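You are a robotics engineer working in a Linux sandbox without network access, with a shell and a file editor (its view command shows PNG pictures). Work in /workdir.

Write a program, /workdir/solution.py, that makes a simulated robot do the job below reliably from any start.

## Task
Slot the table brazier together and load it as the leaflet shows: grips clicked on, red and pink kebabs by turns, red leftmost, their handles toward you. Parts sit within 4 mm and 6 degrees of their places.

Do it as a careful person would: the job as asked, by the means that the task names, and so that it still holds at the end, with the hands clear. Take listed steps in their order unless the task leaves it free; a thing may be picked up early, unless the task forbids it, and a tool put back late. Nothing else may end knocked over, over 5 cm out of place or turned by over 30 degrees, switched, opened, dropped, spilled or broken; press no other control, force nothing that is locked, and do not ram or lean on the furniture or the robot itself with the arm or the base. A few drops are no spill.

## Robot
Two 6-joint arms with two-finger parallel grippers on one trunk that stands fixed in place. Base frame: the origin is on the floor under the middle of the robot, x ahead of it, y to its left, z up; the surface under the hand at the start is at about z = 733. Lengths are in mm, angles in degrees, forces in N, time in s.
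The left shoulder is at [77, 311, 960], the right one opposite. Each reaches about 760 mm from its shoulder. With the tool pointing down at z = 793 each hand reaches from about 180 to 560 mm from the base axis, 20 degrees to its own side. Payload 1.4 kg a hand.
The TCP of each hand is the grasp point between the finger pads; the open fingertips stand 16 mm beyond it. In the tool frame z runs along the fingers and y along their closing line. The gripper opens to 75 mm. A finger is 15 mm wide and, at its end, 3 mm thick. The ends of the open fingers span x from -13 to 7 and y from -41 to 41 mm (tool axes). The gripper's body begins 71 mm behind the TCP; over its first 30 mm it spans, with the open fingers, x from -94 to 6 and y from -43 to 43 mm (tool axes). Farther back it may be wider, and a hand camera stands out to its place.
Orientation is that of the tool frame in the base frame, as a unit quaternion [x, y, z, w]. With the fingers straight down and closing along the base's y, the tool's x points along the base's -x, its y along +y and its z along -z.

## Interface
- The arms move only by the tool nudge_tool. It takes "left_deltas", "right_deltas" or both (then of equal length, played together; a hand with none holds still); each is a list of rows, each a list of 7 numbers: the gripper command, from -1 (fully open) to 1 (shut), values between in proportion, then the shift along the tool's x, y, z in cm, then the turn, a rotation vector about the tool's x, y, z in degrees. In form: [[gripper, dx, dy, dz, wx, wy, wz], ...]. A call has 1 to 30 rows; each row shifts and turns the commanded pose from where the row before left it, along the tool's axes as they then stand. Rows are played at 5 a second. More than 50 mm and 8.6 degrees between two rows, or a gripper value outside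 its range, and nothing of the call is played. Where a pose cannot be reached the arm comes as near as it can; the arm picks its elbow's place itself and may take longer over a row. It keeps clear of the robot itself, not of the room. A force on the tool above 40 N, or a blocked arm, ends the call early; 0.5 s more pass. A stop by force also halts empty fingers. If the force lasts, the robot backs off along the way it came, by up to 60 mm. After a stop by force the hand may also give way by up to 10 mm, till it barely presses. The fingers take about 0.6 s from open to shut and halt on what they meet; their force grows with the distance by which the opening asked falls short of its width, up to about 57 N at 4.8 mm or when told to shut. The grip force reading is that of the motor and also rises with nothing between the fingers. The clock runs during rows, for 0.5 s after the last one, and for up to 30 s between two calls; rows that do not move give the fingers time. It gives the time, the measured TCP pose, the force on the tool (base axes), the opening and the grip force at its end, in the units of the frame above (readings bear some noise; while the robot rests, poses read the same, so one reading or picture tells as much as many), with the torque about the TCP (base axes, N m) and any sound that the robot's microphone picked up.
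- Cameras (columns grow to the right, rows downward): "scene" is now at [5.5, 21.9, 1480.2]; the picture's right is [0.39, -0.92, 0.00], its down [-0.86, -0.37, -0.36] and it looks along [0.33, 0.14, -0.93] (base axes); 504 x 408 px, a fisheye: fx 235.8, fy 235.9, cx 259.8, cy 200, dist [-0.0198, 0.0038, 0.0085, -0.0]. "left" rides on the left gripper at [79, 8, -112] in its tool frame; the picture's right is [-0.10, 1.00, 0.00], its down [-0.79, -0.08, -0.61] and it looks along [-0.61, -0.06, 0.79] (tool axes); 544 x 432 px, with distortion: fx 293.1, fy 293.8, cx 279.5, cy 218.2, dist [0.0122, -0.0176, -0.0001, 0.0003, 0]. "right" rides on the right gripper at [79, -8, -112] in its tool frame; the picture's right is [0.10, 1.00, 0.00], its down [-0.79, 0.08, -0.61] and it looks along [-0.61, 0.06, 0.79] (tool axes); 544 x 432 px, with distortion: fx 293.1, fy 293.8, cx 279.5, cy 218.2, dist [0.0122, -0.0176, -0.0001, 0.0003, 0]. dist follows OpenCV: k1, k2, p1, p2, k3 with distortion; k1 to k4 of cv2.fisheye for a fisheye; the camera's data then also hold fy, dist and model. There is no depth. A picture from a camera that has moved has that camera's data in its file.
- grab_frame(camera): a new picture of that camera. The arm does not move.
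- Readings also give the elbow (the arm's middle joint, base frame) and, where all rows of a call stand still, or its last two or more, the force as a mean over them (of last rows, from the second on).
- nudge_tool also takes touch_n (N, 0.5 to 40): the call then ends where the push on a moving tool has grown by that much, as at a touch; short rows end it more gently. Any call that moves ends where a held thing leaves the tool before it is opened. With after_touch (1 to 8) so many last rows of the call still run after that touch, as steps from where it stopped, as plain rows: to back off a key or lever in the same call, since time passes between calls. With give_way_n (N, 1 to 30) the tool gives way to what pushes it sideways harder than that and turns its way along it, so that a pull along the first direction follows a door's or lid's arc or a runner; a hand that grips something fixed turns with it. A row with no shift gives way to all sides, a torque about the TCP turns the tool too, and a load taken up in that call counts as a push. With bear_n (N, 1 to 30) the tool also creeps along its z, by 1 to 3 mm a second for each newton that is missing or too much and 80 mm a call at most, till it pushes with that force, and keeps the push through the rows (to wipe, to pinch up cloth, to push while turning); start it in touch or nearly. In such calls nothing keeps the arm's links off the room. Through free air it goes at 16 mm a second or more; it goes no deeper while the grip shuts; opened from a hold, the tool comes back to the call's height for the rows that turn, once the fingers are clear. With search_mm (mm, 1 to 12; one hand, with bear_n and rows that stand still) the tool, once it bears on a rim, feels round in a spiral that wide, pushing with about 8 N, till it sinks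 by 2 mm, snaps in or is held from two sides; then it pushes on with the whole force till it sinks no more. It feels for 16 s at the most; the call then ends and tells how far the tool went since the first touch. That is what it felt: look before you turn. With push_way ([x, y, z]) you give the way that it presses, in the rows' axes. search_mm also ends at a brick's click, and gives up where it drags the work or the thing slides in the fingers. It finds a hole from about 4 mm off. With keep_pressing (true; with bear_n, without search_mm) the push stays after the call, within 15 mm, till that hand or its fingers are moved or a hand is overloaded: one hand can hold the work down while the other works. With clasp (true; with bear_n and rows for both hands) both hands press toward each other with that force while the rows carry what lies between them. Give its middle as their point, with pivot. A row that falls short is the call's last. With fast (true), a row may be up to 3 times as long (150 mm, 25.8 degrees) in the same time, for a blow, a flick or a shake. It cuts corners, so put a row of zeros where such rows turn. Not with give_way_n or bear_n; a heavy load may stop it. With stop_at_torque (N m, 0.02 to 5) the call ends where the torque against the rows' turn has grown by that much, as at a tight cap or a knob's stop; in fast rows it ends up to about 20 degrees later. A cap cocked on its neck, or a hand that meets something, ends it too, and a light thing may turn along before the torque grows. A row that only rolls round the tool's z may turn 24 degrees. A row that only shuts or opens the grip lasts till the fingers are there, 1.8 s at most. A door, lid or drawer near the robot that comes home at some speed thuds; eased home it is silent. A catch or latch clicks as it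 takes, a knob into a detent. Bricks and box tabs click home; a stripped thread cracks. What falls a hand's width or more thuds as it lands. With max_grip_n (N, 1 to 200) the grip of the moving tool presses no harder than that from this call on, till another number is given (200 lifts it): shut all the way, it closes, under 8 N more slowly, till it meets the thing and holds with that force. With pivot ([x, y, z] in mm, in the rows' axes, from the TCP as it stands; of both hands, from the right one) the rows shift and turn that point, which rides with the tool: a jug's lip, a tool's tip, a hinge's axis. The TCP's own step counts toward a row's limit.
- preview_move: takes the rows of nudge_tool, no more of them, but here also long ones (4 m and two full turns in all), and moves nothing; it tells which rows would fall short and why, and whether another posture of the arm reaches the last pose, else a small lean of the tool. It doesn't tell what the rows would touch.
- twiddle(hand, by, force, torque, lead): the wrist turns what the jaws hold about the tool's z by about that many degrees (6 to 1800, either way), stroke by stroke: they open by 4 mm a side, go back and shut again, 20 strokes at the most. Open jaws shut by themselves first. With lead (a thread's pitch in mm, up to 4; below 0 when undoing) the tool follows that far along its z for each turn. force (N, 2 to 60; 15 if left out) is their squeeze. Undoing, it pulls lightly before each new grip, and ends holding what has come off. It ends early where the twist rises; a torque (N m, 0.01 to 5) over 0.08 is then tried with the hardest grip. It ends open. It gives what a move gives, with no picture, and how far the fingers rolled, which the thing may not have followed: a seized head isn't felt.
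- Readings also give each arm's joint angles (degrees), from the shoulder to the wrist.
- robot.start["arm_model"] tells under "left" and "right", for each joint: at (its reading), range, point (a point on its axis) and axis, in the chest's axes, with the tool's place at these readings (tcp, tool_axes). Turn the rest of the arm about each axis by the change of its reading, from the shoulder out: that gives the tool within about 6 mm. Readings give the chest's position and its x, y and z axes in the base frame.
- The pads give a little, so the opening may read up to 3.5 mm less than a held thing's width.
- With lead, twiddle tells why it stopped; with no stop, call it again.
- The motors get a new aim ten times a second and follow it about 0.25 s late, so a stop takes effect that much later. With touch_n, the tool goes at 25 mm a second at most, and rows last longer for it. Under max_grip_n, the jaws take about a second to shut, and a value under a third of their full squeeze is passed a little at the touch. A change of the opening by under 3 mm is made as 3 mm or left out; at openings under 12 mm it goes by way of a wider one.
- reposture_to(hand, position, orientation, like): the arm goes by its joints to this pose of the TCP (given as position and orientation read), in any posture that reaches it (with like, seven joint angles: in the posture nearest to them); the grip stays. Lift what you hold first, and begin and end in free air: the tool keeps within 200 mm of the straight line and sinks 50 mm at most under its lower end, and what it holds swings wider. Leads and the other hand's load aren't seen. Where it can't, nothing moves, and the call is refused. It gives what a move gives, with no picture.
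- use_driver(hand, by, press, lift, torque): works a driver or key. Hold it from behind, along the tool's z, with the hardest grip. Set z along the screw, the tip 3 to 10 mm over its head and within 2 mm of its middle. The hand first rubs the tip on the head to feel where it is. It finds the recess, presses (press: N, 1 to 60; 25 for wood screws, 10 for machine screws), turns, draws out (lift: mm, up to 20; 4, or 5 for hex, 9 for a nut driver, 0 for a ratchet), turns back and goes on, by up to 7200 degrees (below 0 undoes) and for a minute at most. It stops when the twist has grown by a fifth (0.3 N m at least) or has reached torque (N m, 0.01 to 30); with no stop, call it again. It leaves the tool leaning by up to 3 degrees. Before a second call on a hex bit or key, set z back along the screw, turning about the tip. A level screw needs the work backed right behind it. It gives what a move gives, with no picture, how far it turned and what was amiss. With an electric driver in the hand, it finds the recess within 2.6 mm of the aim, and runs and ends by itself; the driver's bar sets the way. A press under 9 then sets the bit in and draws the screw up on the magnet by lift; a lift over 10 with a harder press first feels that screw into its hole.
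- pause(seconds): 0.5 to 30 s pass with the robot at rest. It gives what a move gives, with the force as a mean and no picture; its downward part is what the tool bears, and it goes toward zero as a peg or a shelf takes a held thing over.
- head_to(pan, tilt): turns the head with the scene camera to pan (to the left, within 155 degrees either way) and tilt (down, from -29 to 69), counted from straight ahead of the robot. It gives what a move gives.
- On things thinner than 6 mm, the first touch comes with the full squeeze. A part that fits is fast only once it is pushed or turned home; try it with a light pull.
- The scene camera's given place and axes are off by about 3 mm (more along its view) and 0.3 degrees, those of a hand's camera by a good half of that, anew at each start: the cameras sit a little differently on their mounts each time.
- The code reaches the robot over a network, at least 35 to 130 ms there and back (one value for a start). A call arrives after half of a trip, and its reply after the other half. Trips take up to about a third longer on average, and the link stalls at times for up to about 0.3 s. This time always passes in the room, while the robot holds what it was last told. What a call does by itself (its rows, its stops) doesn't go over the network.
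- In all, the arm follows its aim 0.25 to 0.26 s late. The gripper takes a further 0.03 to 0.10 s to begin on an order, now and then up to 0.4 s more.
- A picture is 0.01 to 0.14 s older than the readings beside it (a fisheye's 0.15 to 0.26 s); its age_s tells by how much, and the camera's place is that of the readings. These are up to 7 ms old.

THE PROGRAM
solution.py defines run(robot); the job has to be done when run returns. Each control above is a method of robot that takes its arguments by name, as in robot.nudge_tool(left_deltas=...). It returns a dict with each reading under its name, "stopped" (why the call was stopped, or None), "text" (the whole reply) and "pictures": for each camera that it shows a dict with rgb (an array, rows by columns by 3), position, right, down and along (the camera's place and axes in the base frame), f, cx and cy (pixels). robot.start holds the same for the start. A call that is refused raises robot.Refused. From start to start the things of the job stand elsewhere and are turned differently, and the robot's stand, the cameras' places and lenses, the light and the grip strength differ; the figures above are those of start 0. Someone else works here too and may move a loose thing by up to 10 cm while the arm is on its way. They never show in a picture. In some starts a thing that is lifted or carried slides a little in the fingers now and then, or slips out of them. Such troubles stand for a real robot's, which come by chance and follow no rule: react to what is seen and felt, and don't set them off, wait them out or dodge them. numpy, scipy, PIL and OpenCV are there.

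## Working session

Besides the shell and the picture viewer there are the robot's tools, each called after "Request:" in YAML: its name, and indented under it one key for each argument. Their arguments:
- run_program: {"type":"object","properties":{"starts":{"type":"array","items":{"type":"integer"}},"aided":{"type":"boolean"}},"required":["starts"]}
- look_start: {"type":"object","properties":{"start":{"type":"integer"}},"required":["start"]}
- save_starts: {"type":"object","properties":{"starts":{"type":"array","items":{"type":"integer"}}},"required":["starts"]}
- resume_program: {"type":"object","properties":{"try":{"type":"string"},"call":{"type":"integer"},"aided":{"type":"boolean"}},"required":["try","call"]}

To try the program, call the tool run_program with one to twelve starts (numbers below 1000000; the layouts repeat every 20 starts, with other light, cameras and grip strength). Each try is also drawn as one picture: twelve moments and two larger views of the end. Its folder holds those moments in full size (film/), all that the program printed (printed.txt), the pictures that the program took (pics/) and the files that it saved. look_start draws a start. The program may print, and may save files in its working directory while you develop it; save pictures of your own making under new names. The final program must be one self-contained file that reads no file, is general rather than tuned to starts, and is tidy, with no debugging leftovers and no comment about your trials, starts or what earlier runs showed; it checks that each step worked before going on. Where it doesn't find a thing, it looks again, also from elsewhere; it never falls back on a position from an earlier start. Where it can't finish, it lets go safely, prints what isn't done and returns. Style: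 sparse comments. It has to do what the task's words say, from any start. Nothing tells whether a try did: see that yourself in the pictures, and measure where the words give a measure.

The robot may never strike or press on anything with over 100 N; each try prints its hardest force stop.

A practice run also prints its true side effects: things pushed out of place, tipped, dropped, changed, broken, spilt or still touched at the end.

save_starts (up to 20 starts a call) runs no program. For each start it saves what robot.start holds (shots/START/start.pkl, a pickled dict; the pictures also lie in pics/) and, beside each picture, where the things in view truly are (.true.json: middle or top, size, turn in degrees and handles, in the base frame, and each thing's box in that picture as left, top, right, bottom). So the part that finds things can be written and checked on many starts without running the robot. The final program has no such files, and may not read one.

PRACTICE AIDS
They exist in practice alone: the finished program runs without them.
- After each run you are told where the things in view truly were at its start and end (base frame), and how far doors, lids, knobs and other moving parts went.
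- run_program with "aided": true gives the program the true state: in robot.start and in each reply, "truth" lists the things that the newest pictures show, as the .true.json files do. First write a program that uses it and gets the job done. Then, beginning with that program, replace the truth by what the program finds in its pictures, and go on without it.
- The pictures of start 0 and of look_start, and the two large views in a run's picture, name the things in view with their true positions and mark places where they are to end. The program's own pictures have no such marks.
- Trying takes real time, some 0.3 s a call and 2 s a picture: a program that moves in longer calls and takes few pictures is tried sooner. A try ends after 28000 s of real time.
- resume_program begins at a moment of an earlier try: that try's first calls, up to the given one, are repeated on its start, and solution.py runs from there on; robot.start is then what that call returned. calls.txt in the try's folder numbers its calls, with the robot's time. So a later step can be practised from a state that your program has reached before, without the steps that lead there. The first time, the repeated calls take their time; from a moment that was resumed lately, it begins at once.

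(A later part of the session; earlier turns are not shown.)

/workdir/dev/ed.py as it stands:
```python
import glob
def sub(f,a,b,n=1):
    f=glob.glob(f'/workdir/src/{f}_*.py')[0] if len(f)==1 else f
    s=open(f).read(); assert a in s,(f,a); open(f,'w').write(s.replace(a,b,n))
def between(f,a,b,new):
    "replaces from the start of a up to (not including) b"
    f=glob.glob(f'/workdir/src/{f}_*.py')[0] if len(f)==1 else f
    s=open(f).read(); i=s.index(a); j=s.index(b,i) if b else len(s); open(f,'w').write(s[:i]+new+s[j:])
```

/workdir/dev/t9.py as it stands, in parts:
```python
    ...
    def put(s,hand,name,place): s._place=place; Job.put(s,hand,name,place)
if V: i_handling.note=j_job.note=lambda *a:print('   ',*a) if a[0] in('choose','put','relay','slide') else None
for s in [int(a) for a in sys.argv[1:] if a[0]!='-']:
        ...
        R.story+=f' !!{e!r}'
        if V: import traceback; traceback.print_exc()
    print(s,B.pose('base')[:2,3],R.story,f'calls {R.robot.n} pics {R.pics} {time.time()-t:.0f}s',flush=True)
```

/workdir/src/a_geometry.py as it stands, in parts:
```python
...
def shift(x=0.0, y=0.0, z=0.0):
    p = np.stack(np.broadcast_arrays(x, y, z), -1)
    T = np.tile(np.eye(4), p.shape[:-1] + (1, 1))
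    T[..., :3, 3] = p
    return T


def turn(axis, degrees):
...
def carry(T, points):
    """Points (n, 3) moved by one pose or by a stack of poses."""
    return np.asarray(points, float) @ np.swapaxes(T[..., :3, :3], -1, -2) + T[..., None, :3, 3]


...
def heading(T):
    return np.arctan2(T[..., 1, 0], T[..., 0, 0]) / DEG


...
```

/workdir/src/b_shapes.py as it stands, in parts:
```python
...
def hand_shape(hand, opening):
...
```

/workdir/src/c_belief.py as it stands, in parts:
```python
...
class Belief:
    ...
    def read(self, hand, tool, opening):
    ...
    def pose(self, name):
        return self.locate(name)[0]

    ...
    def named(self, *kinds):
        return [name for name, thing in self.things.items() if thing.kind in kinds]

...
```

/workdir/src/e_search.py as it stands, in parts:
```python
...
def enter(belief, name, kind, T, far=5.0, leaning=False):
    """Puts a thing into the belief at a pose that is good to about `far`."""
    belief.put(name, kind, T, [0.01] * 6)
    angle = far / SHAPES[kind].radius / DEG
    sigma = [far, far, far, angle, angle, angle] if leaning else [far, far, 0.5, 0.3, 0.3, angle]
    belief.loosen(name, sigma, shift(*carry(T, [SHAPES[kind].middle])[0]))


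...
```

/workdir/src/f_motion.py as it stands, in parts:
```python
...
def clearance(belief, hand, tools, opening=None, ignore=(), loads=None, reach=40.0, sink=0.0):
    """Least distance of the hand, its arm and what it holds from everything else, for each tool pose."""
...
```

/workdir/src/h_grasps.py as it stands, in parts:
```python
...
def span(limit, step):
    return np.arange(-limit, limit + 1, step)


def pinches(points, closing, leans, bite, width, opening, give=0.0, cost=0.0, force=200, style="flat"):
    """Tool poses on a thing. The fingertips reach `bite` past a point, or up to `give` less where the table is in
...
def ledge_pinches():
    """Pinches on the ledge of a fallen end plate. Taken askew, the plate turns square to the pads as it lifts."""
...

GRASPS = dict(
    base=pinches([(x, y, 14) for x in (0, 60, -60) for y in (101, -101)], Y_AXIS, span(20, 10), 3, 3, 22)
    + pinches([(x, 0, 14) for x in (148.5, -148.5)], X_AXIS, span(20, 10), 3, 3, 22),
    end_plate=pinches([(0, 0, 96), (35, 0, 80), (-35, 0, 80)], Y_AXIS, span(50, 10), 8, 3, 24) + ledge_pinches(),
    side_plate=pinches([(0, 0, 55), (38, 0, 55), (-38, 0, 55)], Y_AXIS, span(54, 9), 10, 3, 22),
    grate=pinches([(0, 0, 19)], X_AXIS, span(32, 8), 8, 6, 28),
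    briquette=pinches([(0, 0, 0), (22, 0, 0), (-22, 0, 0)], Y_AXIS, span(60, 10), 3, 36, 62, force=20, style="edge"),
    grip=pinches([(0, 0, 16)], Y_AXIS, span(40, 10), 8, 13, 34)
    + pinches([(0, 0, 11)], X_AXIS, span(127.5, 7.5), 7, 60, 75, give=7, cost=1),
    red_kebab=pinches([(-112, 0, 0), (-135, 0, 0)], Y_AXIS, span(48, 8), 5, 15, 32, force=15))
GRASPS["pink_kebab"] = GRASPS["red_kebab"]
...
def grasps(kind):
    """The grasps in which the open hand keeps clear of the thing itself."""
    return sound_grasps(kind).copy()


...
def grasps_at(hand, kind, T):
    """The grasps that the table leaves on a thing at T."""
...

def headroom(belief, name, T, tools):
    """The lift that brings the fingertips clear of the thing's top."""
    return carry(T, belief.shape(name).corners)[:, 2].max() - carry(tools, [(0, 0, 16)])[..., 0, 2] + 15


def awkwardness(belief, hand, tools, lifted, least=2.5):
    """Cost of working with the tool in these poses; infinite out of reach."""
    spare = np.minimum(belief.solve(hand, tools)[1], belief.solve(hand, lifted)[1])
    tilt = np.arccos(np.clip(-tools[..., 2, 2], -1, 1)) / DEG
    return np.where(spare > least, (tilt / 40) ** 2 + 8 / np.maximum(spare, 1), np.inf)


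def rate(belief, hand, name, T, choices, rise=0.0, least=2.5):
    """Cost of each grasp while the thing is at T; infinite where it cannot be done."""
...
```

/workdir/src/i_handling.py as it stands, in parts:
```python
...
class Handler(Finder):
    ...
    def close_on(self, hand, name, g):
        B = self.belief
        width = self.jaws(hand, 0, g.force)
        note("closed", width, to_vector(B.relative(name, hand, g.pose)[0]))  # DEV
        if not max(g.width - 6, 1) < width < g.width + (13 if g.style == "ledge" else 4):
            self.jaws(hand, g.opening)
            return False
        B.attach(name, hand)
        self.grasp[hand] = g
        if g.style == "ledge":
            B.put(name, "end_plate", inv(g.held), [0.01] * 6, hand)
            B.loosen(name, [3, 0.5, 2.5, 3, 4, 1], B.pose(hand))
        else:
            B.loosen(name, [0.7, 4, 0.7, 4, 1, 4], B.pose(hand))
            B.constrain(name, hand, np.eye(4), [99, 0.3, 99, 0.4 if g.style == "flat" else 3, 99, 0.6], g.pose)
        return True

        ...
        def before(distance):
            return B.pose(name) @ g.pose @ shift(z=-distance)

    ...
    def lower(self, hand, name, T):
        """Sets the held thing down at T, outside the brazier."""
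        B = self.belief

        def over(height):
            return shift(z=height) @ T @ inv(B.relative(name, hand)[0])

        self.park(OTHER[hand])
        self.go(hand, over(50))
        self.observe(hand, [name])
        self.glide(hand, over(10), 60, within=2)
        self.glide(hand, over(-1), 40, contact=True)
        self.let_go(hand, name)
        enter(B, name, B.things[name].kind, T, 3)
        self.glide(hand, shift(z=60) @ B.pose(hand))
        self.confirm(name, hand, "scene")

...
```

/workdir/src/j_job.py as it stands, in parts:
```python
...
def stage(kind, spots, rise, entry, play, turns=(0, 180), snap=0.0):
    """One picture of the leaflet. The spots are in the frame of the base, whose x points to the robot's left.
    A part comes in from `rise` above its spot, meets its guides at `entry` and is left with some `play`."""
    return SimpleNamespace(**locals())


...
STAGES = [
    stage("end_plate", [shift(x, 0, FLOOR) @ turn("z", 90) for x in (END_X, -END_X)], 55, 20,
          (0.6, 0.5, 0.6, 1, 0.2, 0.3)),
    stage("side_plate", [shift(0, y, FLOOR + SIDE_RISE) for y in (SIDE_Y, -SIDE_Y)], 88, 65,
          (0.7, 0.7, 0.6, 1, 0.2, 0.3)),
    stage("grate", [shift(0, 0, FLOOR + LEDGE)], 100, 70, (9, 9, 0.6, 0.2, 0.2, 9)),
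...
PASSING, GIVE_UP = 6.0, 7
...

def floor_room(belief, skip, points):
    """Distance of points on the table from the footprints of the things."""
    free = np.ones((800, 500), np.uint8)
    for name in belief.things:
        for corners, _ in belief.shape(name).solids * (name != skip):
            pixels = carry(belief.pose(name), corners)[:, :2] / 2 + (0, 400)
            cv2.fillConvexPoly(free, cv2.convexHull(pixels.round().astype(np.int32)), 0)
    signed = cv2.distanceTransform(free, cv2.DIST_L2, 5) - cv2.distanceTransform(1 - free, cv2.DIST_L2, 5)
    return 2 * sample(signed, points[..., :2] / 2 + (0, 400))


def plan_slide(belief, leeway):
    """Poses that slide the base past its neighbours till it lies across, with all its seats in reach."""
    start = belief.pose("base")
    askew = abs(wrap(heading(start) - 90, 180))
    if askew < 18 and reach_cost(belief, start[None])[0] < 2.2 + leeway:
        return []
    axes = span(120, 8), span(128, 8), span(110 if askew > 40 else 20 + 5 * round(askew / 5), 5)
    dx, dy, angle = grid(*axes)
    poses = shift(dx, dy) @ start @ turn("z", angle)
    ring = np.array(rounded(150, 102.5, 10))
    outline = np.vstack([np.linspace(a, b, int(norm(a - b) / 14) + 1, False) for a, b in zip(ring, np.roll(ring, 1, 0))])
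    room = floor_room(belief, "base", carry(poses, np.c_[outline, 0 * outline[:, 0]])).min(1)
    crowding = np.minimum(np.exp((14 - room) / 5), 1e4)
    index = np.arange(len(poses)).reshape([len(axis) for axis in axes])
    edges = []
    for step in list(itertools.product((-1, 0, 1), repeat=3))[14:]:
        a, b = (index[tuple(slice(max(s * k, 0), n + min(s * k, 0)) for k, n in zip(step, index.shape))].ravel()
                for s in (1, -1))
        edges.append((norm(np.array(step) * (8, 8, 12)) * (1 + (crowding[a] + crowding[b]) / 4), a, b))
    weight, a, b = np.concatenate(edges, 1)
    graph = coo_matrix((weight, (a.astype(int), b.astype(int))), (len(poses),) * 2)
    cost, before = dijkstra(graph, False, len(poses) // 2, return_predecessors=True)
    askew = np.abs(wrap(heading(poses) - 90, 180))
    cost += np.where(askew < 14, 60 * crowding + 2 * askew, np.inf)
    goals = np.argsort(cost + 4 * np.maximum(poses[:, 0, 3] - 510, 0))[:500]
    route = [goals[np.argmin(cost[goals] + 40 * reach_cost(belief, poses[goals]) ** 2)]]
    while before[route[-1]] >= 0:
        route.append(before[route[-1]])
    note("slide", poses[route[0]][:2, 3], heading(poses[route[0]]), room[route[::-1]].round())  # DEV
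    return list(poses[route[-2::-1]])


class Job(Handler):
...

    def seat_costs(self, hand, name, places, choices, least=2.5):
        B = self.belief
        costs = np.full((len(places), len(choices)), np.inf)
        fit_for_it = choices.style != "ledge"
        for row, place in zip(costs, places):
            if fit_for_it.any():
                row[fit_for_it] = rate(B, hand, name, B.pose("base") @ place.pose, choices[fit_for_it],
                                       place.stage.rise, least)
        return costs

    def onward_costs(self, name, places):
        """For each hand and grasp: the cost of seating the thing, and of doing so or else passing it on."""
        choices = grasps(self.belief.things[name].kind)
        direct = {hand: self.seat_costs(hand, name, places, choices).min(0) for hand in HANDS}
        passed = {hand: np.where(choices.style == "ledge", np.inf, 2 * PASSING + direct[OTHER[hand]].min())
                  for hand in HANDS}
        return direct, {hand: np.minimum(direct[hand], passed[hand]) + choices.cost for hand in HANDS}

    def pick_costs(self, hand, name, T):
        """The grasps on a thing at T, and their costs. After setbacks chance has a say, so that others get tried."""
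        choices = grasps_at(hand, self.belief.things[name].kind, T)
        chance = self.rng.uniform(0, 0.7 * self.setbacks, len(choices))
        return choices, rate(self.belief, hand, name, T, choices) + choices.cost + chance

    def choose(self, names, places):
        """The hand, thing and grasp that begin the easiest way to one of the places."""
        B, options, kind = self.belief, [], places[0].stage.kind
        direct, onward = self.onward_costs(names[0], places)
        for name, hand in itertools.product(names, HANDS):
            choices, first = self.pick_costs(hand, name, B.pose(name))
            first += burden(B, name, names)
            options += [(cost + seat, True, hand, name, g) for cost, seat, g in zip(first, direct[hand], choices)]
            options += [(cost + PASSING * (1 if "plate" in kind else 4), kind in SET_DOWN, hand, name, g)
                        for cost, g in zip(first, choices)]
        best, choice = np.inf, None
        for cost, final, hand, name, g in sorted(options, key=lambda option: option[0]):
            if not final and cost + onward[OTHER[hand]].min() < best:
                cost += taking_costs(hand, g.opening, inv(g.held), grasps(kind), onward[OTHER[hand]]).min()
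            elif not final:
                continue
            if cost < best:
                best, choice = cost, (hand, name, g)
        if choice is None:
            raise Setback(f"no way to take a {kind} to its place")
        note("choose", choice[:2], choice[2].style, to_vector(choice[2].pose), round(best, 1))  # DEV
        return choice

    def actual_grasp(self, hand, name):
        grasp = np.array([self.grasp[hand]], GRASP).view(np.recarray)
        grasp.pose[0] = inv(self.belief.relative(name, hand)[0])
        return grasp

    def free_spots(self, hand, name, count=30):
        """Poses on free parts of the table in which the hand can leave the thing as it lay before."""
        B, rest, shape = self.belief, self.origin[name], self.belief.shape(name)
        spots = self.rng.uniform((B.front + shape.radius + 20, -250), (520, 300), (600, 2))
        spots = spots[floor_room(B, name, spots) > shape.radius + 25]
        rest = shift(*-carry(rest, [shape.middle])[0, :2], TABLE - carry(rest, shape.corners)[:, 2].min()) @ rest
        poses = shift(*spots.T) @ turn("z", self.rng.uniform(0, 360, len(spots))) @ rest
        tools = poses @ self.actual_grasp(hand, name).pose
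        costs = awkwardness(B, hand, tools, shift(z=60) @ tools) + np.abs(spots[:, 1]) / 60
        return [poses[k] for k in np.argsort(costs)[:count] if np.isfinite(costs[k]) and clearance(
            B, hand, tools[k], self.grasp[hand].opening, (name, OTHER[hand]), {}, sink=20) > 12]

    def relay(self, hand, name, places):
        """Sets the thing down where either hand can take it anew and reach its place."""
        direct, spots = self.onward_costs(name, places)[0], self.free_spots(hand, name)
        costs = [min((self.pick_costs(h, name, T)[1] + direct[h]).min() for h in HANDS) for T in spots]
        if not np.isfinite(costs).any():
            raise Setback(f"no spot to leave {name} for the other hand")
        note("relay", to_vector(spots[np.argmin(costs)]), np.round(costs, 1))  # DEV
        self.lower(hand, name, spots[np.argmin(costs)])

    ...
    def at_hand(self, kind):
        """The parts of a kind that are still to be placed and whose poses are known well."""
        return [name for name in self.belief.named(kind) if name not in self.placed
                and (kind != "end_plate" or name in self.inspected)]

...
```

```bash
cd /workdir/dev; python3 - <<'E'
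s=open('t9.py').read()
s=s.replace("""        if V: import traceback; traceback.print_exc()
""","""        if V:
            from t12 import why
            P=next(filter(None,map(R.places,STAGES))); k=P[0].stage.kind
            for h in HANDS:
                for n in R.at_hand(k):
                    if not B.things[n].parent: print('pick',n); why(B,h,n,B.pose(n),grasps_at(h,k,B.pose(n)),top=3)
                for p in P: print('seat'); why(B,h,n,B.pose('base')@p.pose,grasps(k),p.stage.rise,4)
""").replace("print('   ',*a)","print('>>',*a)")
open('t9.py','w').write(s)
E
python3 t9.py -v 1 11 18 2>&1 | grep -v '^>> put' | cut -c1-200
```

```text
>> slide [505. -42.] 100.0 [29. 29. 24. 21. 19. 17. 16. 15.]
>> choose ('left', 'end_plate1') flat [ -1.4   0.  103.9   0.  170.    0. ] 2.3
>> choose ('left', 'end_plate2') ledge [-3.1 20.9 35.  99.4 11.  13.1] 10.7
>> choose ('left', 'side_plate2') flat [ -2.7   0.   60.3   0.  153.    0. ] 1.7
>> choose ('left', 'side_plate1') flat [-42.2   0.   59.2   0.  135.    0. ] 5.5
>> choose ('left', 'grate') flat [   0.    -4.2   25.8 -109.2  109.2   31.3] 4.2
>> choose ('left', 'briquette2') edge [  4.4   0.   12.2 177.3   0.  -31.3] 2.9
>> choose ('right', 'briquette1') edge [-17.6   0.   12.2 177.3   0.  -31.3] 3.8
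>> choose ('right', 'grip1') flat [ -5.1   0.   22.1   0.  140.    0. ] 2.6
>> choose ('right', 'grip2') flat [  0.   12.3  16.1  85.5  85.5 -57.1] 28.0
seat
left 62 3.9 [ 0.  -7.8 15.5] [ 0.   0.9 -0.5] low [100.8] {} [12. 12.]
left 61 4.2 [ 0.  -8.3 14.4] [ 0.   0.9 -0.4] low [81.5] {'briquette2': 2.9000000953674316} [ 2.9 12. ]
left 60 4.8 [ 0.  -8.7 13.3] [ 0.   1.  -0.3] low [63.1] {'briquette2': -9.300000190734863, 'grate': 7.199999809265137} [-11.9  12. ]
left 59 5.5 [ 0.  -8.9 12.2] [ 0.   1.  -0.1] low [45.9] {'briquette2': -4.599999904632568, 'grate': -1.899999976158142} [-4.8 12. ]
seat
left 27 3.9 [ 0.   7.8 15.5] [ 0.  -0.9 -0.5] low [100.8] {} [12. 12.]
left 26 4.2 [ 0.   8.3 14.4] [ 0.  -0.9 -0.4] low [81.5] {'briquette2': 2.9000000953674316} [ 2.9 12. ]
left 25 4.8 [ 0.   8.7 13.3] [ 0.  -1.  -0.3] low [63.1] {'briquette2': -9.300000190734863, 'grate': 7.199999809265137} [-11.9  12. ]
left 24 5.5 [ 0.   8.9 12.2] [ 0.  -1.  -0.1] low [45.9] {'briquette2': -4.599999904632568, 'grate': -1.899999976158142} [-4.8 12. ]
seat
right 11 0.6 [ 2.7  0.  23.5] [-0.3  0.  -0.9] low [124.3] {} [12. 12.]
right 10 0.7 [ 4.   0.  22.9] [-0.5  0.  -0.9] low [123.8] {} [12. 12.]
right 9 1.1 [ 5.1  0.  22.1] [-0.6  0.  -0.8] low [123.7] {} [12. 12.]
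right 12 2.4 [ 1.4  0.  23.9] [-0.2  0.  -1. ] low [125.] {} [12. 12.]
seat
right 2 0.6 [-2.7  0.  23.5] [ 0.3  0.  -0.9] low [124.3] {} [12. 12.]
right 1 0.7 [-4.   0.  22.9] [ 0.5  0.  -0.9] low [123.8] {} [12. 12.]
right 0 1.1 [-5.1  0.  22.1] [ 0.6  0.  -0.8] low [123.7] {} [12. 12.]
right 3 2.4 [-1.4  0.  23.9] [ 0.2  0.  -1. ] low [125.] {} [12. 12.]
1 [504.9 -43.1] R_L0 LR1 L0 L1 L0 L0 R1 R0 R !!Setback('no spot to leave grip2 for the other hand') calls 177 pics 48 9s
>> slide [528. 118.] -80.00000000000001 [26. 15.]
>> choose ('left', 'end_plate1') flat [  4.    0.  102.9 173.9   0.  -46.6] 2.2
>> choose ('left', 'end_plate2') ledge [   4.5   23.3   42.7  -10.1 -147.6   76.8] 15.8
>> choose ('left', 'side_plate1') flat [  0.9   0.   60.9 179.4   0.  -14.1] 0.8
>> choose ('left', 'side_plate2') flat [   2.7    0.    60.3   -0.  -153.    -0. ] 3.8
>> choose ('left', 'grate') flat [   0.    -2.2   26.7 -118.7  118.7   16.7] 1.2
>> choose ('left', 'briquette1') edge [  2.3   0.   12.8 179.3   0.  -15.7] 3.0
pick briquette2
left 6 0.2 [ 0.  0. 13.] [ 0.  0. -1.] low [12.6] {'base': -1.7000000476837158, 'end_plate1': -0.0} [-6.3 -2.6]
left 5 0.2 [-2.3  0.  12.8] [ 0.2  0.  -1. ] low [11.5] {'base': -1.7000000476837158, 'end_plate1': -1.399999976158142} [-7.6 -2.3]
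left 7 0.2 [ 2.3  0.  12.8] [-0.2  0.  -1. ] low [11.7] {'base': -1.600000023841858, 'end_plate1': -1.399999976158142} [-1.6 -1.9]
seat
left 15 1.4 [ 8.4  0.  10. ] [-0.6  0.  -0.8] low [57.1] {'grate': 5.0} [ 5. 12.]
left 16 1.4 [ 6.5  0.  11.3] [-0.5  0.  -0.9] low [57.8] {'grate': 5.0} [ 5. 12.]
left 42 1.6 [28.5  0.  11.3] [-0.5  0.  -0.9] low [57.8] {'end_plate1': 8.300000190734863, 'grate': 5.0} [ 5. 12.]
left 14 1.8 [10.   0.   8.4] [-0.8  0.  -0.6] low [56.7] {'briquette1': -12.100000381469727, 'grate': 5.0} [-12.1  12. ]
seat
left 2 1.4 [-8.4  0.  10. ] [ 0.6  0.  -0.8] low [57.1] {'grate': 5.0} [ 5. 12.]
left 3 1.4 [-6.5  0.  11.3] [ 0.5  0.  -0.9] low [57.8] {'grate': 5.0} [ 5. 12.]
left 55 1.6 [-28.5   0.   11.3] [ 0.5  0.  -0.9] low [57.8] {'end_plate1': 8.300000190734863, 'grate': 5.0} [ 5. 12.]
left 1 1.8 [-10.    0.    8.4] [ 0.8  0.  -0.6] low [56.7] {'briquette1': -12.100000381469727, 'grate': 5.0} [-12.1  12. ]
pick briquette2
right 15 1.5 [ 8.4  0.  10. ] [-0.6  0.  -0.8] low [9.1] {'base': -1.899999976158142, 'end_plate1': 0.6000000238418579} [-6.6  0.9]
right 14 1.8 [10.   0.   8.4] [-0.8  0.  -0.6] low [8.7] {'base': -2.0, 'end_plate1': 1.899999976158142} [-5.4  2.9]
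right 41 1.8 [30.4  0.  10. ] [-0.6  0.  -0.8] low [9.1] {'base': -0.20000000298023224, 'end_plate1': 2.200000047683716} [-0.2  5.8]
seat
right 25 3.5 [-11.3   0.    6.5] [ 0.9  0.  -0.5] low [15.2] {'end_plate2': -1.7000000476837158, 'grate': -0.20000000298023224} [-7.5 12. ]
right 51 3.9 [10.7  0.   6.5] [ 0.9  0.  -0.5] low [15.2] {'base': 0.20000000298023224, 'end_plate2': -1.2999999523162842, 'grate': -0.20000000298023224} [-7.3  8.4]
right 77 4.2 [-33.3   0.    6.5] [ 0.9  0.  -0.5] low [15.2] {'end_plate2': -1.100000023841858, 'grate': 2.9000000953674316} [-2.8 12. ]
seat
right 12 3.5 [11.3  0.   6.5] [-0.9  0.  -0.5] low [15.2] {'end_plate2': -1.7000000476837158, 'grate': -0.20000000298023224} [-7.5 12. ]
right 64 3.9 [-10.7   0.    6.5] [-0.9  0.  -0.5] low [15.2] {'base': 0.20000000298023224, 'end_plate2': -1.2999999523162842, 'grate': -0.20000000298023224} [-7.3  8.4]
right 38 4.2 [33.3  0.   6.5] [-0.9  0.  -0.5] low [15.2] {'end_plate2': -1.100000023841858, 'grate': 2.9000000953674316} [-2.8 12. ]
11 [526.3 118.4] L_L0 LR1 L0 L1 L0 L0  !!Setback('no way to take a briquette to its place') calls 117 pics 36 6s
>> slide [554.  26.] -81.0 [21. 22. 11.]
>> choose ('left', 'end_plate2') ledge [  0.   23.   49.1 140.    0.    0. ] 21.7
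pick end_plate1
left 554 6.8 [  0.  -21.5  37.4] [ 0.   0.9 -0.3] low [25.2] {'side_plate1': -1.5, 'side_plate2': -1.399999976158142, 'rack': 3.700000047683716} [-15.5  12. ]
left 555 6.8 [ -3.7 -22.3  37.7] [ 0.3  0.9 -0.3] low [16.9] {'side_plate1': -0.8999999761581421, 'side_plate2': -1.100000023841858, 'rack': 2.4000000953674316} [-25.3  12. ]
left 456 6.8 [  0.  -21.5  37.4] [ 0.   0.9 -0.3] low [25.2] {'side_plate1': -1.5, 'side_plate2': -1.399999976158142, 'rack': 3.700000047683716} [-15.5  12. ]
seat
left 559 6.6 [  3.4 -21.9  36.3] [-0.3  0.9 -0.2] low [20.1] {} [-25.  12.]
left 565 6.7 [  3.2 -21.1  35.1] [-0.3  1.  -0.2] low [12.7] {'base': 3.700000047683716, 'end_plate2': 4.800000190734863} [-28.4  12. ]
left 553 6.7 [  3.7 -22.5  37.7] [-0.3  0.9 -0.3] low [27.9] {} [-9.1 12. ]
left 444 6.9 [  0.  -20.   34.9] [ 0.   1.  -0.2] low [13.3] {'base': 4.300000190734863} [-24.1  12. ]
seat
left 265 6.6 [-3.4 21.9 36.3] [ 0.3 -0.9 -0.2] low [20.1] {} [-25.  12.]
left 271 6.7 [-3.2 21.1 35.1] [ 0.3 -1.  -0.2] low [12.7] {'base': 3.700000047683716, 'end_plate2': 4.800000190734863} [-28.4  12. ]
left 259 6.7 [-3.7 22.5 37.7] [ 0.3 -0.9 -0.3] low [27.9] {} [-9.1 12. ]
left 150 6.9 [ 0.  20.  34.9] [ 0.  -1.  -0.2] low [13.3] {'base': 4.300000190734863} [-24.1  12. ]
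pick end_plate1
seat
right 13 1.0 [  4.    0.  102.9] [-0.5  0.  -0.9] low [94.8] {} [12. 12.]
right 12 1.2 [  5.1   0.  102.1] [-0.6  0.  -0.8] low [94.7] {} [12. 12.]
right 35 1.3 [39.   0.  86.9] [-0.5  0.  -0.9] low [78.8] {} [12. 12.]
right 36 1.3 [37.7  0.  87.5] [-0.3  0.  -0.9] low [79.3] {} [12. 12.]
seat
right 2 1.0 [ -4.    0.  102.9] [ 0.5  0.  -0.9] low [94.8] {} [12. 12.]
right 1 1.2 [ -5.1   0.  102.1] [ 0.6  0.  -0.8] low [94.7] {} [12. 12.]
right 45 1.3 [-39.    0.   86.9] [ 0.5  0.  -0.9] low [78.8] {} [12. 12.]
right 46 1.3 [-37.7   0.   87.5] [ 0.3  0.  -0.9] low [79.3] {} [12. 12.]
18 [555.   25.9] L_LR0  !!Setback('no way to take a end_plate to its place') calls 46 pics 11 2s
```

```bash
cd /workdir/dev; cat > t22.py <<'E'
from mock import *
from j_job import *
H=hand_shape('right',75)
for z0,bite in((13,7),(16,7),(16,5),(18,6)):
  print('pinch height',z0,'bite',bite)
  for lam in (-67.5,-60,-52.5,-45,-37.5,37.5,45,52.5,60,67.5):
    g=np.array(pinches([(0,0,z0)],X_AXIS,[lam],bite,60,75),GRASP)['pose'][0]
    out=''
    for sg in (1,-1):
        lying=shift(0,0,TABLE+6.5)@turn('x',90*sg); t=lying@g
        if t[2,2]<-.3:
            p=carry(t,H.corners); out+=f' pick tilt {np.arccos(-t[2,2])/DEG:.0f} tips {p[H.corners[:,2]>0,2].min()-TABLE:.1f} rest {p[H.corners[:,2]<-20,2].min()-TABLE:.1f}'
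    for rho in (0,12):
        T=turn('x',rho*np.sign(lam)); 
        if (T@g)[2,2]>g[2,2]+1e-6: T=turn('x',-rho*np.sign(lam))
        T=shift(z=TABLE+6.5*abs(np.sin(rho*DEG)))@T; t=T@g; p=carry(t,H.corners)
        out+=f' | down tilt {np.arccos(-t[2,2])/DEG:.0f} tips {p[H.corners[:,2]>0,2].min()-TABLE:.1f} rest {p[H.corners[:,2]<-20,2].min()-TABLE:.1f}'
    print('  ',lam,out)
E
python3 t22.py | head -23
```

```text
pinch height 13 bite 7
   -67.5  pick tilt 23 tips -2.1 rest 27.8 | down tilt 68 tips 4.3 rest -34.5 | down tilt 55 tips 4.7 rest -2.4
   -60  pick tilt 30 tips -2.3 rest 13.2 | down tilt 60 tips 3.9 rest -15.2 | down tilt 48 tips 4.6 rest 17.4
   -52.5  pick tilt 38 tips -2.4 rest -1.5 | down tilt 52 tips 3.6 rest 4.5 | down tilt 40 tips 4.5 rest 37.2
   -45  pick tilt 45 tips -2.3 rest -16.1 | down tilt 45 tips 3.5 rest 24.3 | down tilt 33 tips 4.7 rest 56.6
   -37.5  pick tilt 52 tips -2.1 rest -30.3 | down tilt 38 tips 3.5 rest 44.0 | down tilt 25 tips 5.0 rest 67.2
   37.5  pick tilt 52 tips -2.9 rest -2.0 | down tilt 38 tips 4.1 rest 5.0 | down tilt 25 tips 5.4 rest 29.6
   45  pick tilt 45 tips -3.0 rest 17.8 | down tilt 45 tips 4.2 rest -9.6 | down tilt 33 tips 5.2 rest 14.9
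   52.5  pick tilt 38 tips -3.0 rest 37.5 | down tilt 52 tips 4.4 rest -23.8 | down tilt 40 tips 5.2 rest 0.2
   60  pick tilt 30 tips -2.8 rest 56.6 | down tilt 60 tips 4.7 rest -37.4 | down tilt 48 tips 5.3 rest -14.3
   67.5  pick tilt 23 tips -2.5 rest 61.3 | down tilt 68 tips 5.2 rest -50.1 | down tilt 55 tips 5.6 rest -28.3
pinch height 16 bite 7
   -67.5  pick tilt 23 tips -2.1 rest 27.8 | down tilt 68 tips 7.3 rest -31.5 | down tilt 55 tips 7.7 rest 0.6
   -60  pick tilt 30 tips -2.3 rest 13.2 | down tilt 60 tips 6.9 rest -12.2 | down tilt 48 tips 7.5 rest 20.4
   -52.5  pick tilt 38 tips -2.4 rest -1.5 | down tilt 52 tips 6.6 rest 7.5 | down tilt 40 tips 7.5 rest 40.2
   -45  pick tilt 45 tips -2.3 rest -16.1 | down tilt 45 tips 6.5 rest 27.3 | down tilt 33 tips 7.6 rest 59.5
   -37.5  pick tilt 52 tips -2.1 rest -30.3 | down tilt 38 tips 6.5 rest 47.0 | down tilt 25 tips 7.9 rest 70.2
   37.5  pick tilt 52 tips -2.9 rest -2.0 | down tilt 38 tips 7.1 rest 8.0 | down tilt 25 tips 8.3 rest 32.5
   45  pick tilt 45 tips -3.0 rest 17.8 | down tilt 45 tips 7.2 rest -6.6 | down tilt 33 tips 8.1 rest 17.8
   52.5  pick tilt 38 tips -3.0 rest 37.5 | down tilt 52 tips 7.4 rest -20.8 | down tilt 40 tips 8.1 rest 3.1
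   60  pick tilt 30 tips -2.8 rest 56.6 | down tilt 60 tips 7.7 rest -34.4 | down tilt 48 tips 8.2 rest -11.4
   67.5  pick tilt 23 tips -2.5 rest 61.3 | down tilt 68 tips 8.2 rest -47.1 | down tilt 55 tips 8.5 rest -25.3
pinch height 16 bite 5
```

```bash
cd /workdir/dev; python3 - <<'E'
from ed import *
sub('h','GRASPS = dict(','''def askew_pinches():
    """Pinches on the tab of an end plate that stands too far off for an upright hand."""
    rows = []
    for (square, *_), skew in itertools.product(pinches([(0, 0, 117)], Y_AXIS, span(30, 15), 8, 3, 24), (10, 17, 24)):
        rows += [(square @ shift(z=8) @ turn("x", a) @ shift(z=-8), square, 2 + skew / 4, 0, 0, 50, 3, 24, 200, "askew")
                 for a in (skew, -skew)]
    return rows


GRASPS = dict(''')
sub('h',''' 8, 3, 24) + ledge_pinches(),''',''' 8, 3, 24)
    + ledge_pinches() + askew_pinches(),''')
between('h','    briquette=pinches','    red_kebab=pinches','''    briquette=[row for opening, cost in ((60, 0), (48, 0.8)) for row in pinches(
        [(0, 0, 0), (22, 0, 0), (-22, 0, 0)], Y_AXIS, span(60, 10), 3, 36, opening, 0, cost, 20, "edge")],
    grip=pinches([(0, 0, 16)], Y_AXIS, span(40, 10), 8, 13, 30)
    + pinches([(0, 0, 15)], X_AXIS, (-60, 45), 7, 60, 75, give=7, style="tilt")
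    + pinches([(0, 0, 13)], X_AXIS, (-105, -90, 90, 105), 7, 60, 75, give=7, cost=12, style="ends"),
''')
sub('i','''g.width + (13 if g.style == "ledge" else 4):''','''g.width + (13 if g.style in ("ledge", "askew") else 4):''')
sub('i','''        if g.style == "ledge":
''','''        if g.style in ("ledge", "askew"):
''')
sub('i','0.4 if g.style == "flat" else 3','3 if g.style == "edge" else 0.4')
sub('i','''        enter(B, name, B.things[name].kind, T, 3)
''','''        enter(B, name, B.things[name].kind, settled(B.shape(name), T), 3)
''')
sub('h','def headroom','''def grounded(shape, T):
    return shift(z=TABLE - carry(T, shape.corners)[..., 2].min(-1)) @ T


def settled(shape, T):
    """The pose that a thing left nearly upright on the table rocks into."""
    return grounded(shape, shift(*T[:3, 3]) @ turn("z", heading(T)) if T[2, 2] > 0.9 else T)


def headroom''')
between('j','    def seat_costs','    def pick_costs','''    def seat_costs(self, hand, name, places, choices, least=2.5):
        B, costs = self.belief, np.full((len(places), len(choices)), np.inf)
        usable = np.isin(choices.style, ("flat", "edge", "askew"))
        held = choices[usable]
        held.pose = held.held
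        for row, place in zip(costs, places * int(usable.any())):
            row[usable] = rate(B, hand, name, B.pose("base") @ place.pose, held, place.stage.rise, least)
        return costs

    def onward_costs(self, name, places):
        """For each hand and grasp: the cost of seating the thing, and of doing so or else passing it on."""
        choices = grasps(self.belief.things[name].kind)
        direct = {hand: np.where(choices.style == "tilt", 2 * PASSING, self.seat_costs(hand, name, places, choices).min(0))
                  for hand in HANDS}
        passed = {hand: np.where(choices.style == "flat", 2 * PASSING + direct[OTHER[hand]].min(), np.inf)
                  for hand in HANDS}
        return direct, {hand: np.where(choices.style == "askew", np.inf, np.minimum(direct[hand], passed[hand]))
                        + choices.cost for hand in HANDS}

''')
sub('j','(1 if "plate" in kind else 4)','(1 if "plate" in kind else 2)')
sub('j','grasp.pose[0] = inv(','grasp.held[0] = inv(')
between('j','    def free_spots','    def relay','''    def free_spots(self, hand, name):
        """Poses on free parts of the table in which the hand can leave the thing: a grip that was taken for it
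        nearly upright, anything else as it lay before."""
        B, shape, g = self.belief, self.belief.shape(name), self.actual_grasp(hand, name)[0]
        spots = self.rng.uniform((B.front + shape.radius + 20, -250), (520, 300), (1500, 2))
        spots = spots[floor_room(B, set(B.things) - {name}, spots) > shape.radius + 25]
        rest = shift(*-carry(self.origin[name], [shape.middle])[0]) @ self.origin[name]
        if g.style == "tilt":
            rest = turn("x", 12 * np.sign(g.held[1, 2]) * -1)
        poses = grounded(shape, shift(*spots.T) @ turn("z", self.rng.uniform(0, 360, len(spots))) @ rest)
        tools = poses @ g.held
        costs = awkwardness(B, hand, tools, shift(z=60) @ tools) + np.abs(spots[:, 1]) / 80
        costs += self.rng.uniform(0, 2, len(costs))
        roomy = (poses[k] for k in np.argsort(costs)[:150] if np.isfinite(costs[k])
                 and clearance(B, hand, tools[k], g.opening, (name, OTHER[hand]), {}, sink=20) > 9)
        return list(itertools.islice(roomy, 25))

''')
sub('j','costs = [min((self.pick_costs(h, name, T)[1] + direct[h]).min() for h in HANDS) for T in spots]',
'''rests = [settled(self.belief.shape(name), T) for T in spots]
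        costs = [min((self.pick_costs(h, name, T)[1] + direct[h]).min() for h in HANDS) for T in rests]''')
between('j','def floor_room','            pixels','''def floor_room(belief, names, points):
    """Distance of points on the table from the footprints of the named things."""
    free = np.ones((800, 500), np.uint8)
    for name in names:
        for corners, _ in belief.shape(name).solids:
''')
between('j','    room = floor_room','    index = np','''    outlines = carry(poses, np.c_[outline, 0 * outline[:, 0]])
    room = floor_room(belief, set(belief.things) - {"base"}, outlines).min(1)
    crowding = np.minimum(np.exp((14 - room) / 5), 1e4)
    cramping = np.minimum(np.exp((25 - floor_room(belief, belief.named("briquette", "grip"), outlines).min(1)) / 7), 50)
''')
sub('j','60 * crowding + 2 * askew','60 * (crowding + cramping) + 2 * askew')
sub('j','< 2.2 + leeway','< 3 + leeway')
E
export OMP_NUM_THREADS=1; python3 t9.py 0 1 2 3 4 5 6 7 8 9 > ../v/m1 2>&1 & python3 t9.py 10 11 12 13 14 15 16 17 18 19 > ../v/m2 2>&1; wait; cat ../v/m1 ../v/m2
```

```text
0 [494.1 110. ] L_L0 LR1 L0 L1 L0 L0 L1 R_R_L0 R_R_R1 L0 R1 R2 R0 R1 R2  calls 315 pics 97 13s
1 [520.3 -50.3] R_L0 LR1 L0 L1 L !!Setback('no spot to leave grate for the other hand') calls 104 pics 28 4s
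2 [454.  22.] L0 LR1 L0 L1 L0 L0 R1 R_L0 R_L_R1 R0 R1 R2 R0 R1 R2  calls 293 pics 91 13s
3 [513.  92.] L0 LR1 L0 L1 L0 L0 L1 R_R_L0 R_R_R1 R0 R1 R2 R0 R1 R2  calls 296 pics 95 12s
4 [465. 123.] L0 LR1 L0 L1 L0 L0 L1  !!Setback('no way to take a grip to its place') calls 132 pics 39 6s
5 [483.  -2.] L0 LR1 L0 L1 L0 L0 R1 R_L_L0 R_L_R1 R0 R1 R2 R0 R1 R2  calls 328 pics 95 14s
6 [488.  82.] L0 LR1 L0 L1 L0 L0 L1 R_L0 R_R_R1 L0 R1 R2 R0 R1 R2  calls 283 pics 91 14s
7 [479.4 160.7] L_L_L0 L1 L0 L1 L0 L0 L1 L_L_L0  !!Setback('no way to take a grip to its place') calls 197 pics 52 9s
8 [519.  -0.] L0 LR1 L0 L1 L0 L0 L1 R_L0 R_R1 R0 R1 R2 R0 R1 R2  calls 280 pics 87 12s
9 [549.1  79.1] L_L_L0 LR1 L0 L1 L0 L0 L1 R_L_L0 R_L_R1 R0 R1 R2 R0 R1 R2  calls 335 pics 99 14s
10 [439. 113.] L0 L1 L0 L1 L0 L0 L1 R_L0 R_R_R1 L0 R1 R2 R0 R1 R2  calls 287 pics 87 13s
11 [528. 110.] L0 LR1 L0 L1 L0 L0 L1 L0 R_R1 L0 R1 R2 R0 R1 R2  calls 264 pics 83 10s
12 [473.  -1.] L0 LR1 L0 L1 L0 L0 R1 R_R_L0 R_L_R1 R0 R1 R2 R0 R1 R2  calls 308 pics 95 14s
13 [493.  84.] L0 LR1 L0 L1 L0 L0 L1 L0  !!Setback('no way to take a grip to its place') calls 136 pics 44 6s
14 [507. 110.] L0 L1 L0 L1 L0 L0 L1 L0 R_L_R1 L0 R1 R2 R0 R1 R2  calls 268 pics 83 12s
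15 [563.6  75.7] L_L_L0 LR1 L0 L1 L0 L0 L1 R_L0 R_R_R1 R0 R1 R2 R0 R1 R2  calls 332 pics 95 13s
16 [514.9  64.9] L_LRL0 LR1 L0 L1 L0 L0 L1 L0 R1 R0 R1 R2 R0 R1 R2  calls 269 pics 89 11s
17 [491.  90.] LRL0 LR1 L0 L1 L0 L0 L_L1 L_L0 L_R1 L0 R1 R2 R0 R1 R2  calls 313 pics 99 16s
18 [555.   25.9] L_L0 LR1 L0  !!Setback('no way to take a side_plate to its place') calls 72 pics 21 3s
19 [519.6  65. ] L_L0 LR1 L0 L1 L0 L0 L1 R_L0 R_R_R1 R0 R1 R2 R0 R1 R2  calls 302 pics 93 13s
```

```bash
cd /workdir/dev; export OMP_NUM_THREADS=1; python3 t9.py -v 4 7 13 2>&1 | grep -v '^>> put\|^>> choose' | cut -c1-170 | grep -v "^seat" | awk '!/\{\} \[12. 12.\]/' ; python3 t9.py -v 1 18 | tail -42 | cut -c1-170; grep -A17 -E '^--- (4|7|13) ' ../truths.txt | grep -E 'grip|---'
```

```text
pick grip1
pick grip2
left 22 13.3 [ 0.  12.5  9.6] [ 0.  -1.   0.3] low [1.5] {} [-57.7 -26.6]
left 28 13.3 [ 0.  11.4 13. ] [ 0. -1. -0.] low [1.5] {} [-27. -27.]
left 23 13.4 [ 0.  11.4 13. ] [ 0. -1. -0.] low [1.5] {} [-28.1   1.5]
pick grip1
right 18 1.8 [ 0.  12.  21.9] [ 0.  -0.9 -0.5] low [1.5] {'red_kebab1': -3.5999999046325684, 'pink_kebab2': -3.5999999046325684, 'pink_kebab3': -2.0, 'tray': 1.2000000476
right 23 12.8 [ 0.  11.4 13. ] [ 0. -1. -0.] low [1.5] {} [-31.6   1.5]
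right 22 14.0 [ 0.  12.5  9.6] [ 0.  -1.   0.3] low [1.5] {} [-58.4 -26.6]
pick grip2
right 18 1.8 [ 0.  12.  21.9] [ 0.  -0.9 -0.5] low [1.5] {'red_kebab2': 4.400000095367432, 'red_kebab3': -2.700000047683716, 'pink_kebab3': -3.0999999046325684, 'tray': 6
right 23 12.7 [ 0.  11.4 13. ] [ 0. -1. -0.] low [1.5] {} [-29.2   1.5]
right 22 13.3 [ 0.  12.5  9.6] [ 0.  -1.   0.3] low [1.5] {} [-58.2 -26.6]
right 23 17.3 [ 0.  9. 13.] [ 0. -1. -0.] low [29.5] {'briquette2': -7.0, 'grate': -1.2999999523162842} [-7.  6.]
right 22 19.6 [ 0.   8.7 10.7] [ 0.  -1.   0.3] low [-3.6] {'base': -1.7000000476837158, 'briquette1': -9.300000190734863, 'briquette2': 2.0, 'grate': -1.7999999523162842
right 27 17.3 [ 0. -9. 13.] [ 0.  1. -0.] low [29.5] {'briquette2': -7.0, 'grate': -1.2999999523162842} [-7.  6.]
right 26 19.6 [ 0.  -8.7 10.7] [0.  1.  0.3] low [-3.6] {'base': -1.7000000476837158, 'briquette1': -9.300000190734863, 'briquette2': 2.0, 'grate': -1.7999999523162842, '
4 [465. 123.] L0 LR1 L0 L1 L0 L0 L1  !!Setback('no way to take a grip to its place') calls 132 pics 39 7s
>> slide [479. 162.] 97.00000000000001 [28. 38. 43. 39. 39. 37. 31. 22. 19. 20. 21. 26. 30. 35. 37. 35. 33. 31.]
>> slide [478.4 162.9] 97.22532872615126 [19. 21. 25. 30. 34. 36. 34. 32. 30.]
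>> relay [301.3  74.4 739.1  89.4 -11.  -10.9] [14.9  inf  inf 16.3 15.   inf  inf  inf 13.9 14.4  inf 14.9  inf 15.5 14.2 15.6 14.1 14.1 16.7  inf 14.9  inf 15.  14.6 15
>> relay [316.   57.1 733.9   7.8  11.9 113.4] [0.8 0.8 0.8 0.6 0.8 0.6 1.  0.6 0.6 0.6 0.6 0.7 1.  0.9 3.3 0.6 1.3 0.9 1.4 2.  0.9 1.  2.5 0.9 1.6]
pick grip1
pick grip1
right 18 1.8 [ 0.  12.  21.9] [ 0.  -0.9 -0.5] low [1.5] {'red_kebab1': -3.5999999046325684, 'red_kebab2': 6.0, 'pink_kebab1': -3.5999999046325684, 'tray': 5.199999809265
right 23 12.7 [ 0.  11.4 13. ] [ 0. -1. -0.] low [1.5] {} [-13.9   1.5]
right 22 13.4 [ 0.  12.5  9.6] [ 0.  -1.   0.3] low [1.5] {} [-40.9 -26.6]
7 [479.4 160.7] L_L_L0 L1 L0 L1 L0 L0 L1 L_L_L0  !!Setback('no way to take a grip to its place') calls 197 pics 52 9s
pick grip1
left 18 2.1 [ 0.  12.  21.9] [ 0.  -0.9 -0.5] low [1.5] {} [-7.3  1.9]
left 23 12.7 [ 0.  11.4 13. ] [ 0. -1. -0.] low [1.5] {} [-19.6   1.5]
left 22 13.1 [ 0.  12.5  9.6] [ 0.  -1.   0.3] low [1.5] {} [-48.9 -26.6]
left 27 17.5 [ 0. -9. 13.] [ 0.  1. -0.] low [29.5] {'briquette2': -7.0, 'grate': -1.2999999523162842} [-7.  6.]
left 23 17.5 [ 0.  9. 13.] [ 0. -1. -0.] low [29.5] {'briquette2': -7.0, 'grate': -1.2999999523162842} [-7.  6.]
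pick grip1
right 18 1.8 [ 0.  12.  21.9] [ 0.  -0.9 -0.5] low [1.5] {} [-22.8   6.9]
right 23 12.6 [ 0.  11.4 13. ] [ 0. -1. -0.] low [1.5] {} [-22.1   1.5]
right 28 13.1 [ 0.  11.4 13. ] [ 0. -1. -0.] low [1.5] {} [-23.3 -23.3]
13 [493.  84.] L0 LR1 L0 L1 L0 L0 L1 L0  !!Setback('no way to take a grip to its place') calls 136 pics 44 7s
>> slide [521. -50.] 100.0 [29. 32. 31. 28. 27. 25.]
>> choose ('left', 'end_plate1') flat [ -2.7   0.  103.5   0.  160.    0. ] 2.5
>> put end_plate1 left ('end_plate', 0) [inf 0.7]
>> choose ('left', 'end_plate2') ledge [-3.1 20.9 35.  99.4 11.  13.1] 10.8
>> put end_plate2 left ('end_plate', 1) [inf inf]
>> put end_plate2 right ('end_plate', 1) [inf 0.7]
>> choose ('left', 'side_plate2') flat [ -2.7   0.   60.3   0.  153.    0. ] 2.1
>> put side_plate2 left ('side_plate', 0) [inf 1.4]
>> choose ('left', 'side_plate1') flat [ -4.9   0.   58.5   0.  126.    0. ] 8.2
>> put side_plate1 left ('side_plate', 1) [inf 4.9]
>> choose ('left', 'grate') flat [   0.     0.    27.   127.3 -127.3    0. ] 12.2
>> put grate left ('grate', 0) [inf inf]
seat
seat
seat
right 1 0.8 [ 0.   3.3 26.3] [ 0.  -0.4 -0.9] low [53.] {} [12. 12.]
right 0 0.9 [ 0.   4.2 25.8] [ 0.  -0.5 -0.8] low [52.8] {} [12. 12.]
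seat
right 10 0.8 [ 0.  -3.3 26.3] [ 0.   0.4 -0.9] low [53.] {} [12. 12.]
right 9 0.9 [ 0.  -4.2 25.8] [ 0.   0.5 -0.8] low [52.8] {} [12. 12.]
1 [520.3 -50.3] R_L0 LR1 L0 L1 L !!Setback('no spot to leave grate for the other hand') calls 104 pics 28 4s
>> slide [554.  26.] -81.0 [21. 22. 11.]
>> choose ('left', 'end_plate1') askew [   3.8   -2.3  123.6 -157.9    6.3   42.3] 8.2
>> put end_plate1 left ('end_plate', 0) [0.8 inf]
>> choose ('left', 'end_plate2') ledge [  0.   23.   49.1   0.  169.1 -61.6] 19.3
>> put end_plate2 left ('end_plate', 1) [inf inf]
>> put end_plate2 right ('end_plate', 1) [inf  1.]
>> choose ('left', 'side_plate1') flat [  2.7   0.   60.3 175.    0.  -42. ] 1.8
>> put side_plate1 left ('side_plate', 0) [ 1. inf]
pick side_plate2
left 6 0.4 [ 0.  0. 61.] [ 0.  0. -1.] low [50.5] {} [12. 12.]
left 7 0.5 [ 0.9  0.  60.9] [-0.2  0.  -1. ] low [49.8] {} [12. 12.]
left 5 0.5 [-0.9  0.  60.9] [ 0.2  0.  -1. ] low [49.6] {} [12. 12.]
seat
left 32 3.5 [42.2  0.  59.2] [-0.7  0.  -0.7] low [69.3] {'end_plate1': -1.0} [-8.5 12. ]
seat
left 65 3.5 [-42.2   0.   59.2] [ 0.7  0.  -0.7] low [69.3] {'end_plate1': -1.0} [-8.5 12. ]
pick side_plate2
seat
seat
18 [555.   25.9] L_L0 LR1 L0  !!Setback('no way to take a side_plate to its place') calls 72 pics 21 3s
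--- 4 [291.9, 164.5, 1008.0] [357.8, -165.1, 951.2] [17.1, 68.8] [-0.1, -0.1, 960.0] [   7.4   16.4 1480.2]
   wooden carrying grip [216.0, -277.0, 739.0] [60.0, 13.0, 26.0] 103.0 90 [733.0, 746.0] 
   wooden carrying grip [223.0, -168.0, 739.0] [60.0, 13.0, 26.0] 86.0 90 [733.0, 746.0] 
--- 5 [270.6, 34.4, 950.9] [341.3, -261.3, 951.1] [10.0, 68.8] [-0.1, 0.1, 960.0] [   9.1    9.8 1480.2]
--- 7 [327.0, 223.0, 952.1] [284.1, -429.0, 983.7] [1.1, 68.8] [0.1, -0.0, 960.0] [9.9000e+00 1.0000e+00 1.4802e+03]
   wooden carrying grip [235.0, -214.0, 739.0] [60.0, 13.0, 26.0] 100.0 90 [733.0, 746.0] 
   wooden carrying grip [275.0, 77.0, 739.0] [60.0, 13.0, 26.0] 93.0 90 [733.0, 746.0] 
--- 8 [279.4, 432.4, 977.5] [356.2, -169.7, 951.1] [13.3, 49.0] [-0.1, 0.0, 960.1] [  29.8   17.9 1503.4]
--- 13 [321.2, 535.1, 951.3] [264.2, -453.2, 989.3] [9.2, 59.2] [0.1, -0.2, 959.9] [  20.7   10.7 1490.5]
   wooden carrying grip [231.0, -12.0, 739.0] [60.0, 13.0, 26.0] 81.0 90 [733.0, 746.0] 
   wooden carrying grip [278.0, -148.0, 746.0] [60.0, 13.0, 26.0] -64.0 0 [733.0, 759.0] 
--- 14 [329.1, 521.3, 949.9] [302.1, -141.9, 971.7] [27.1, 46.1] [0.0, -0.1, 960.0] [  25.5   36.6 1507.5]
```

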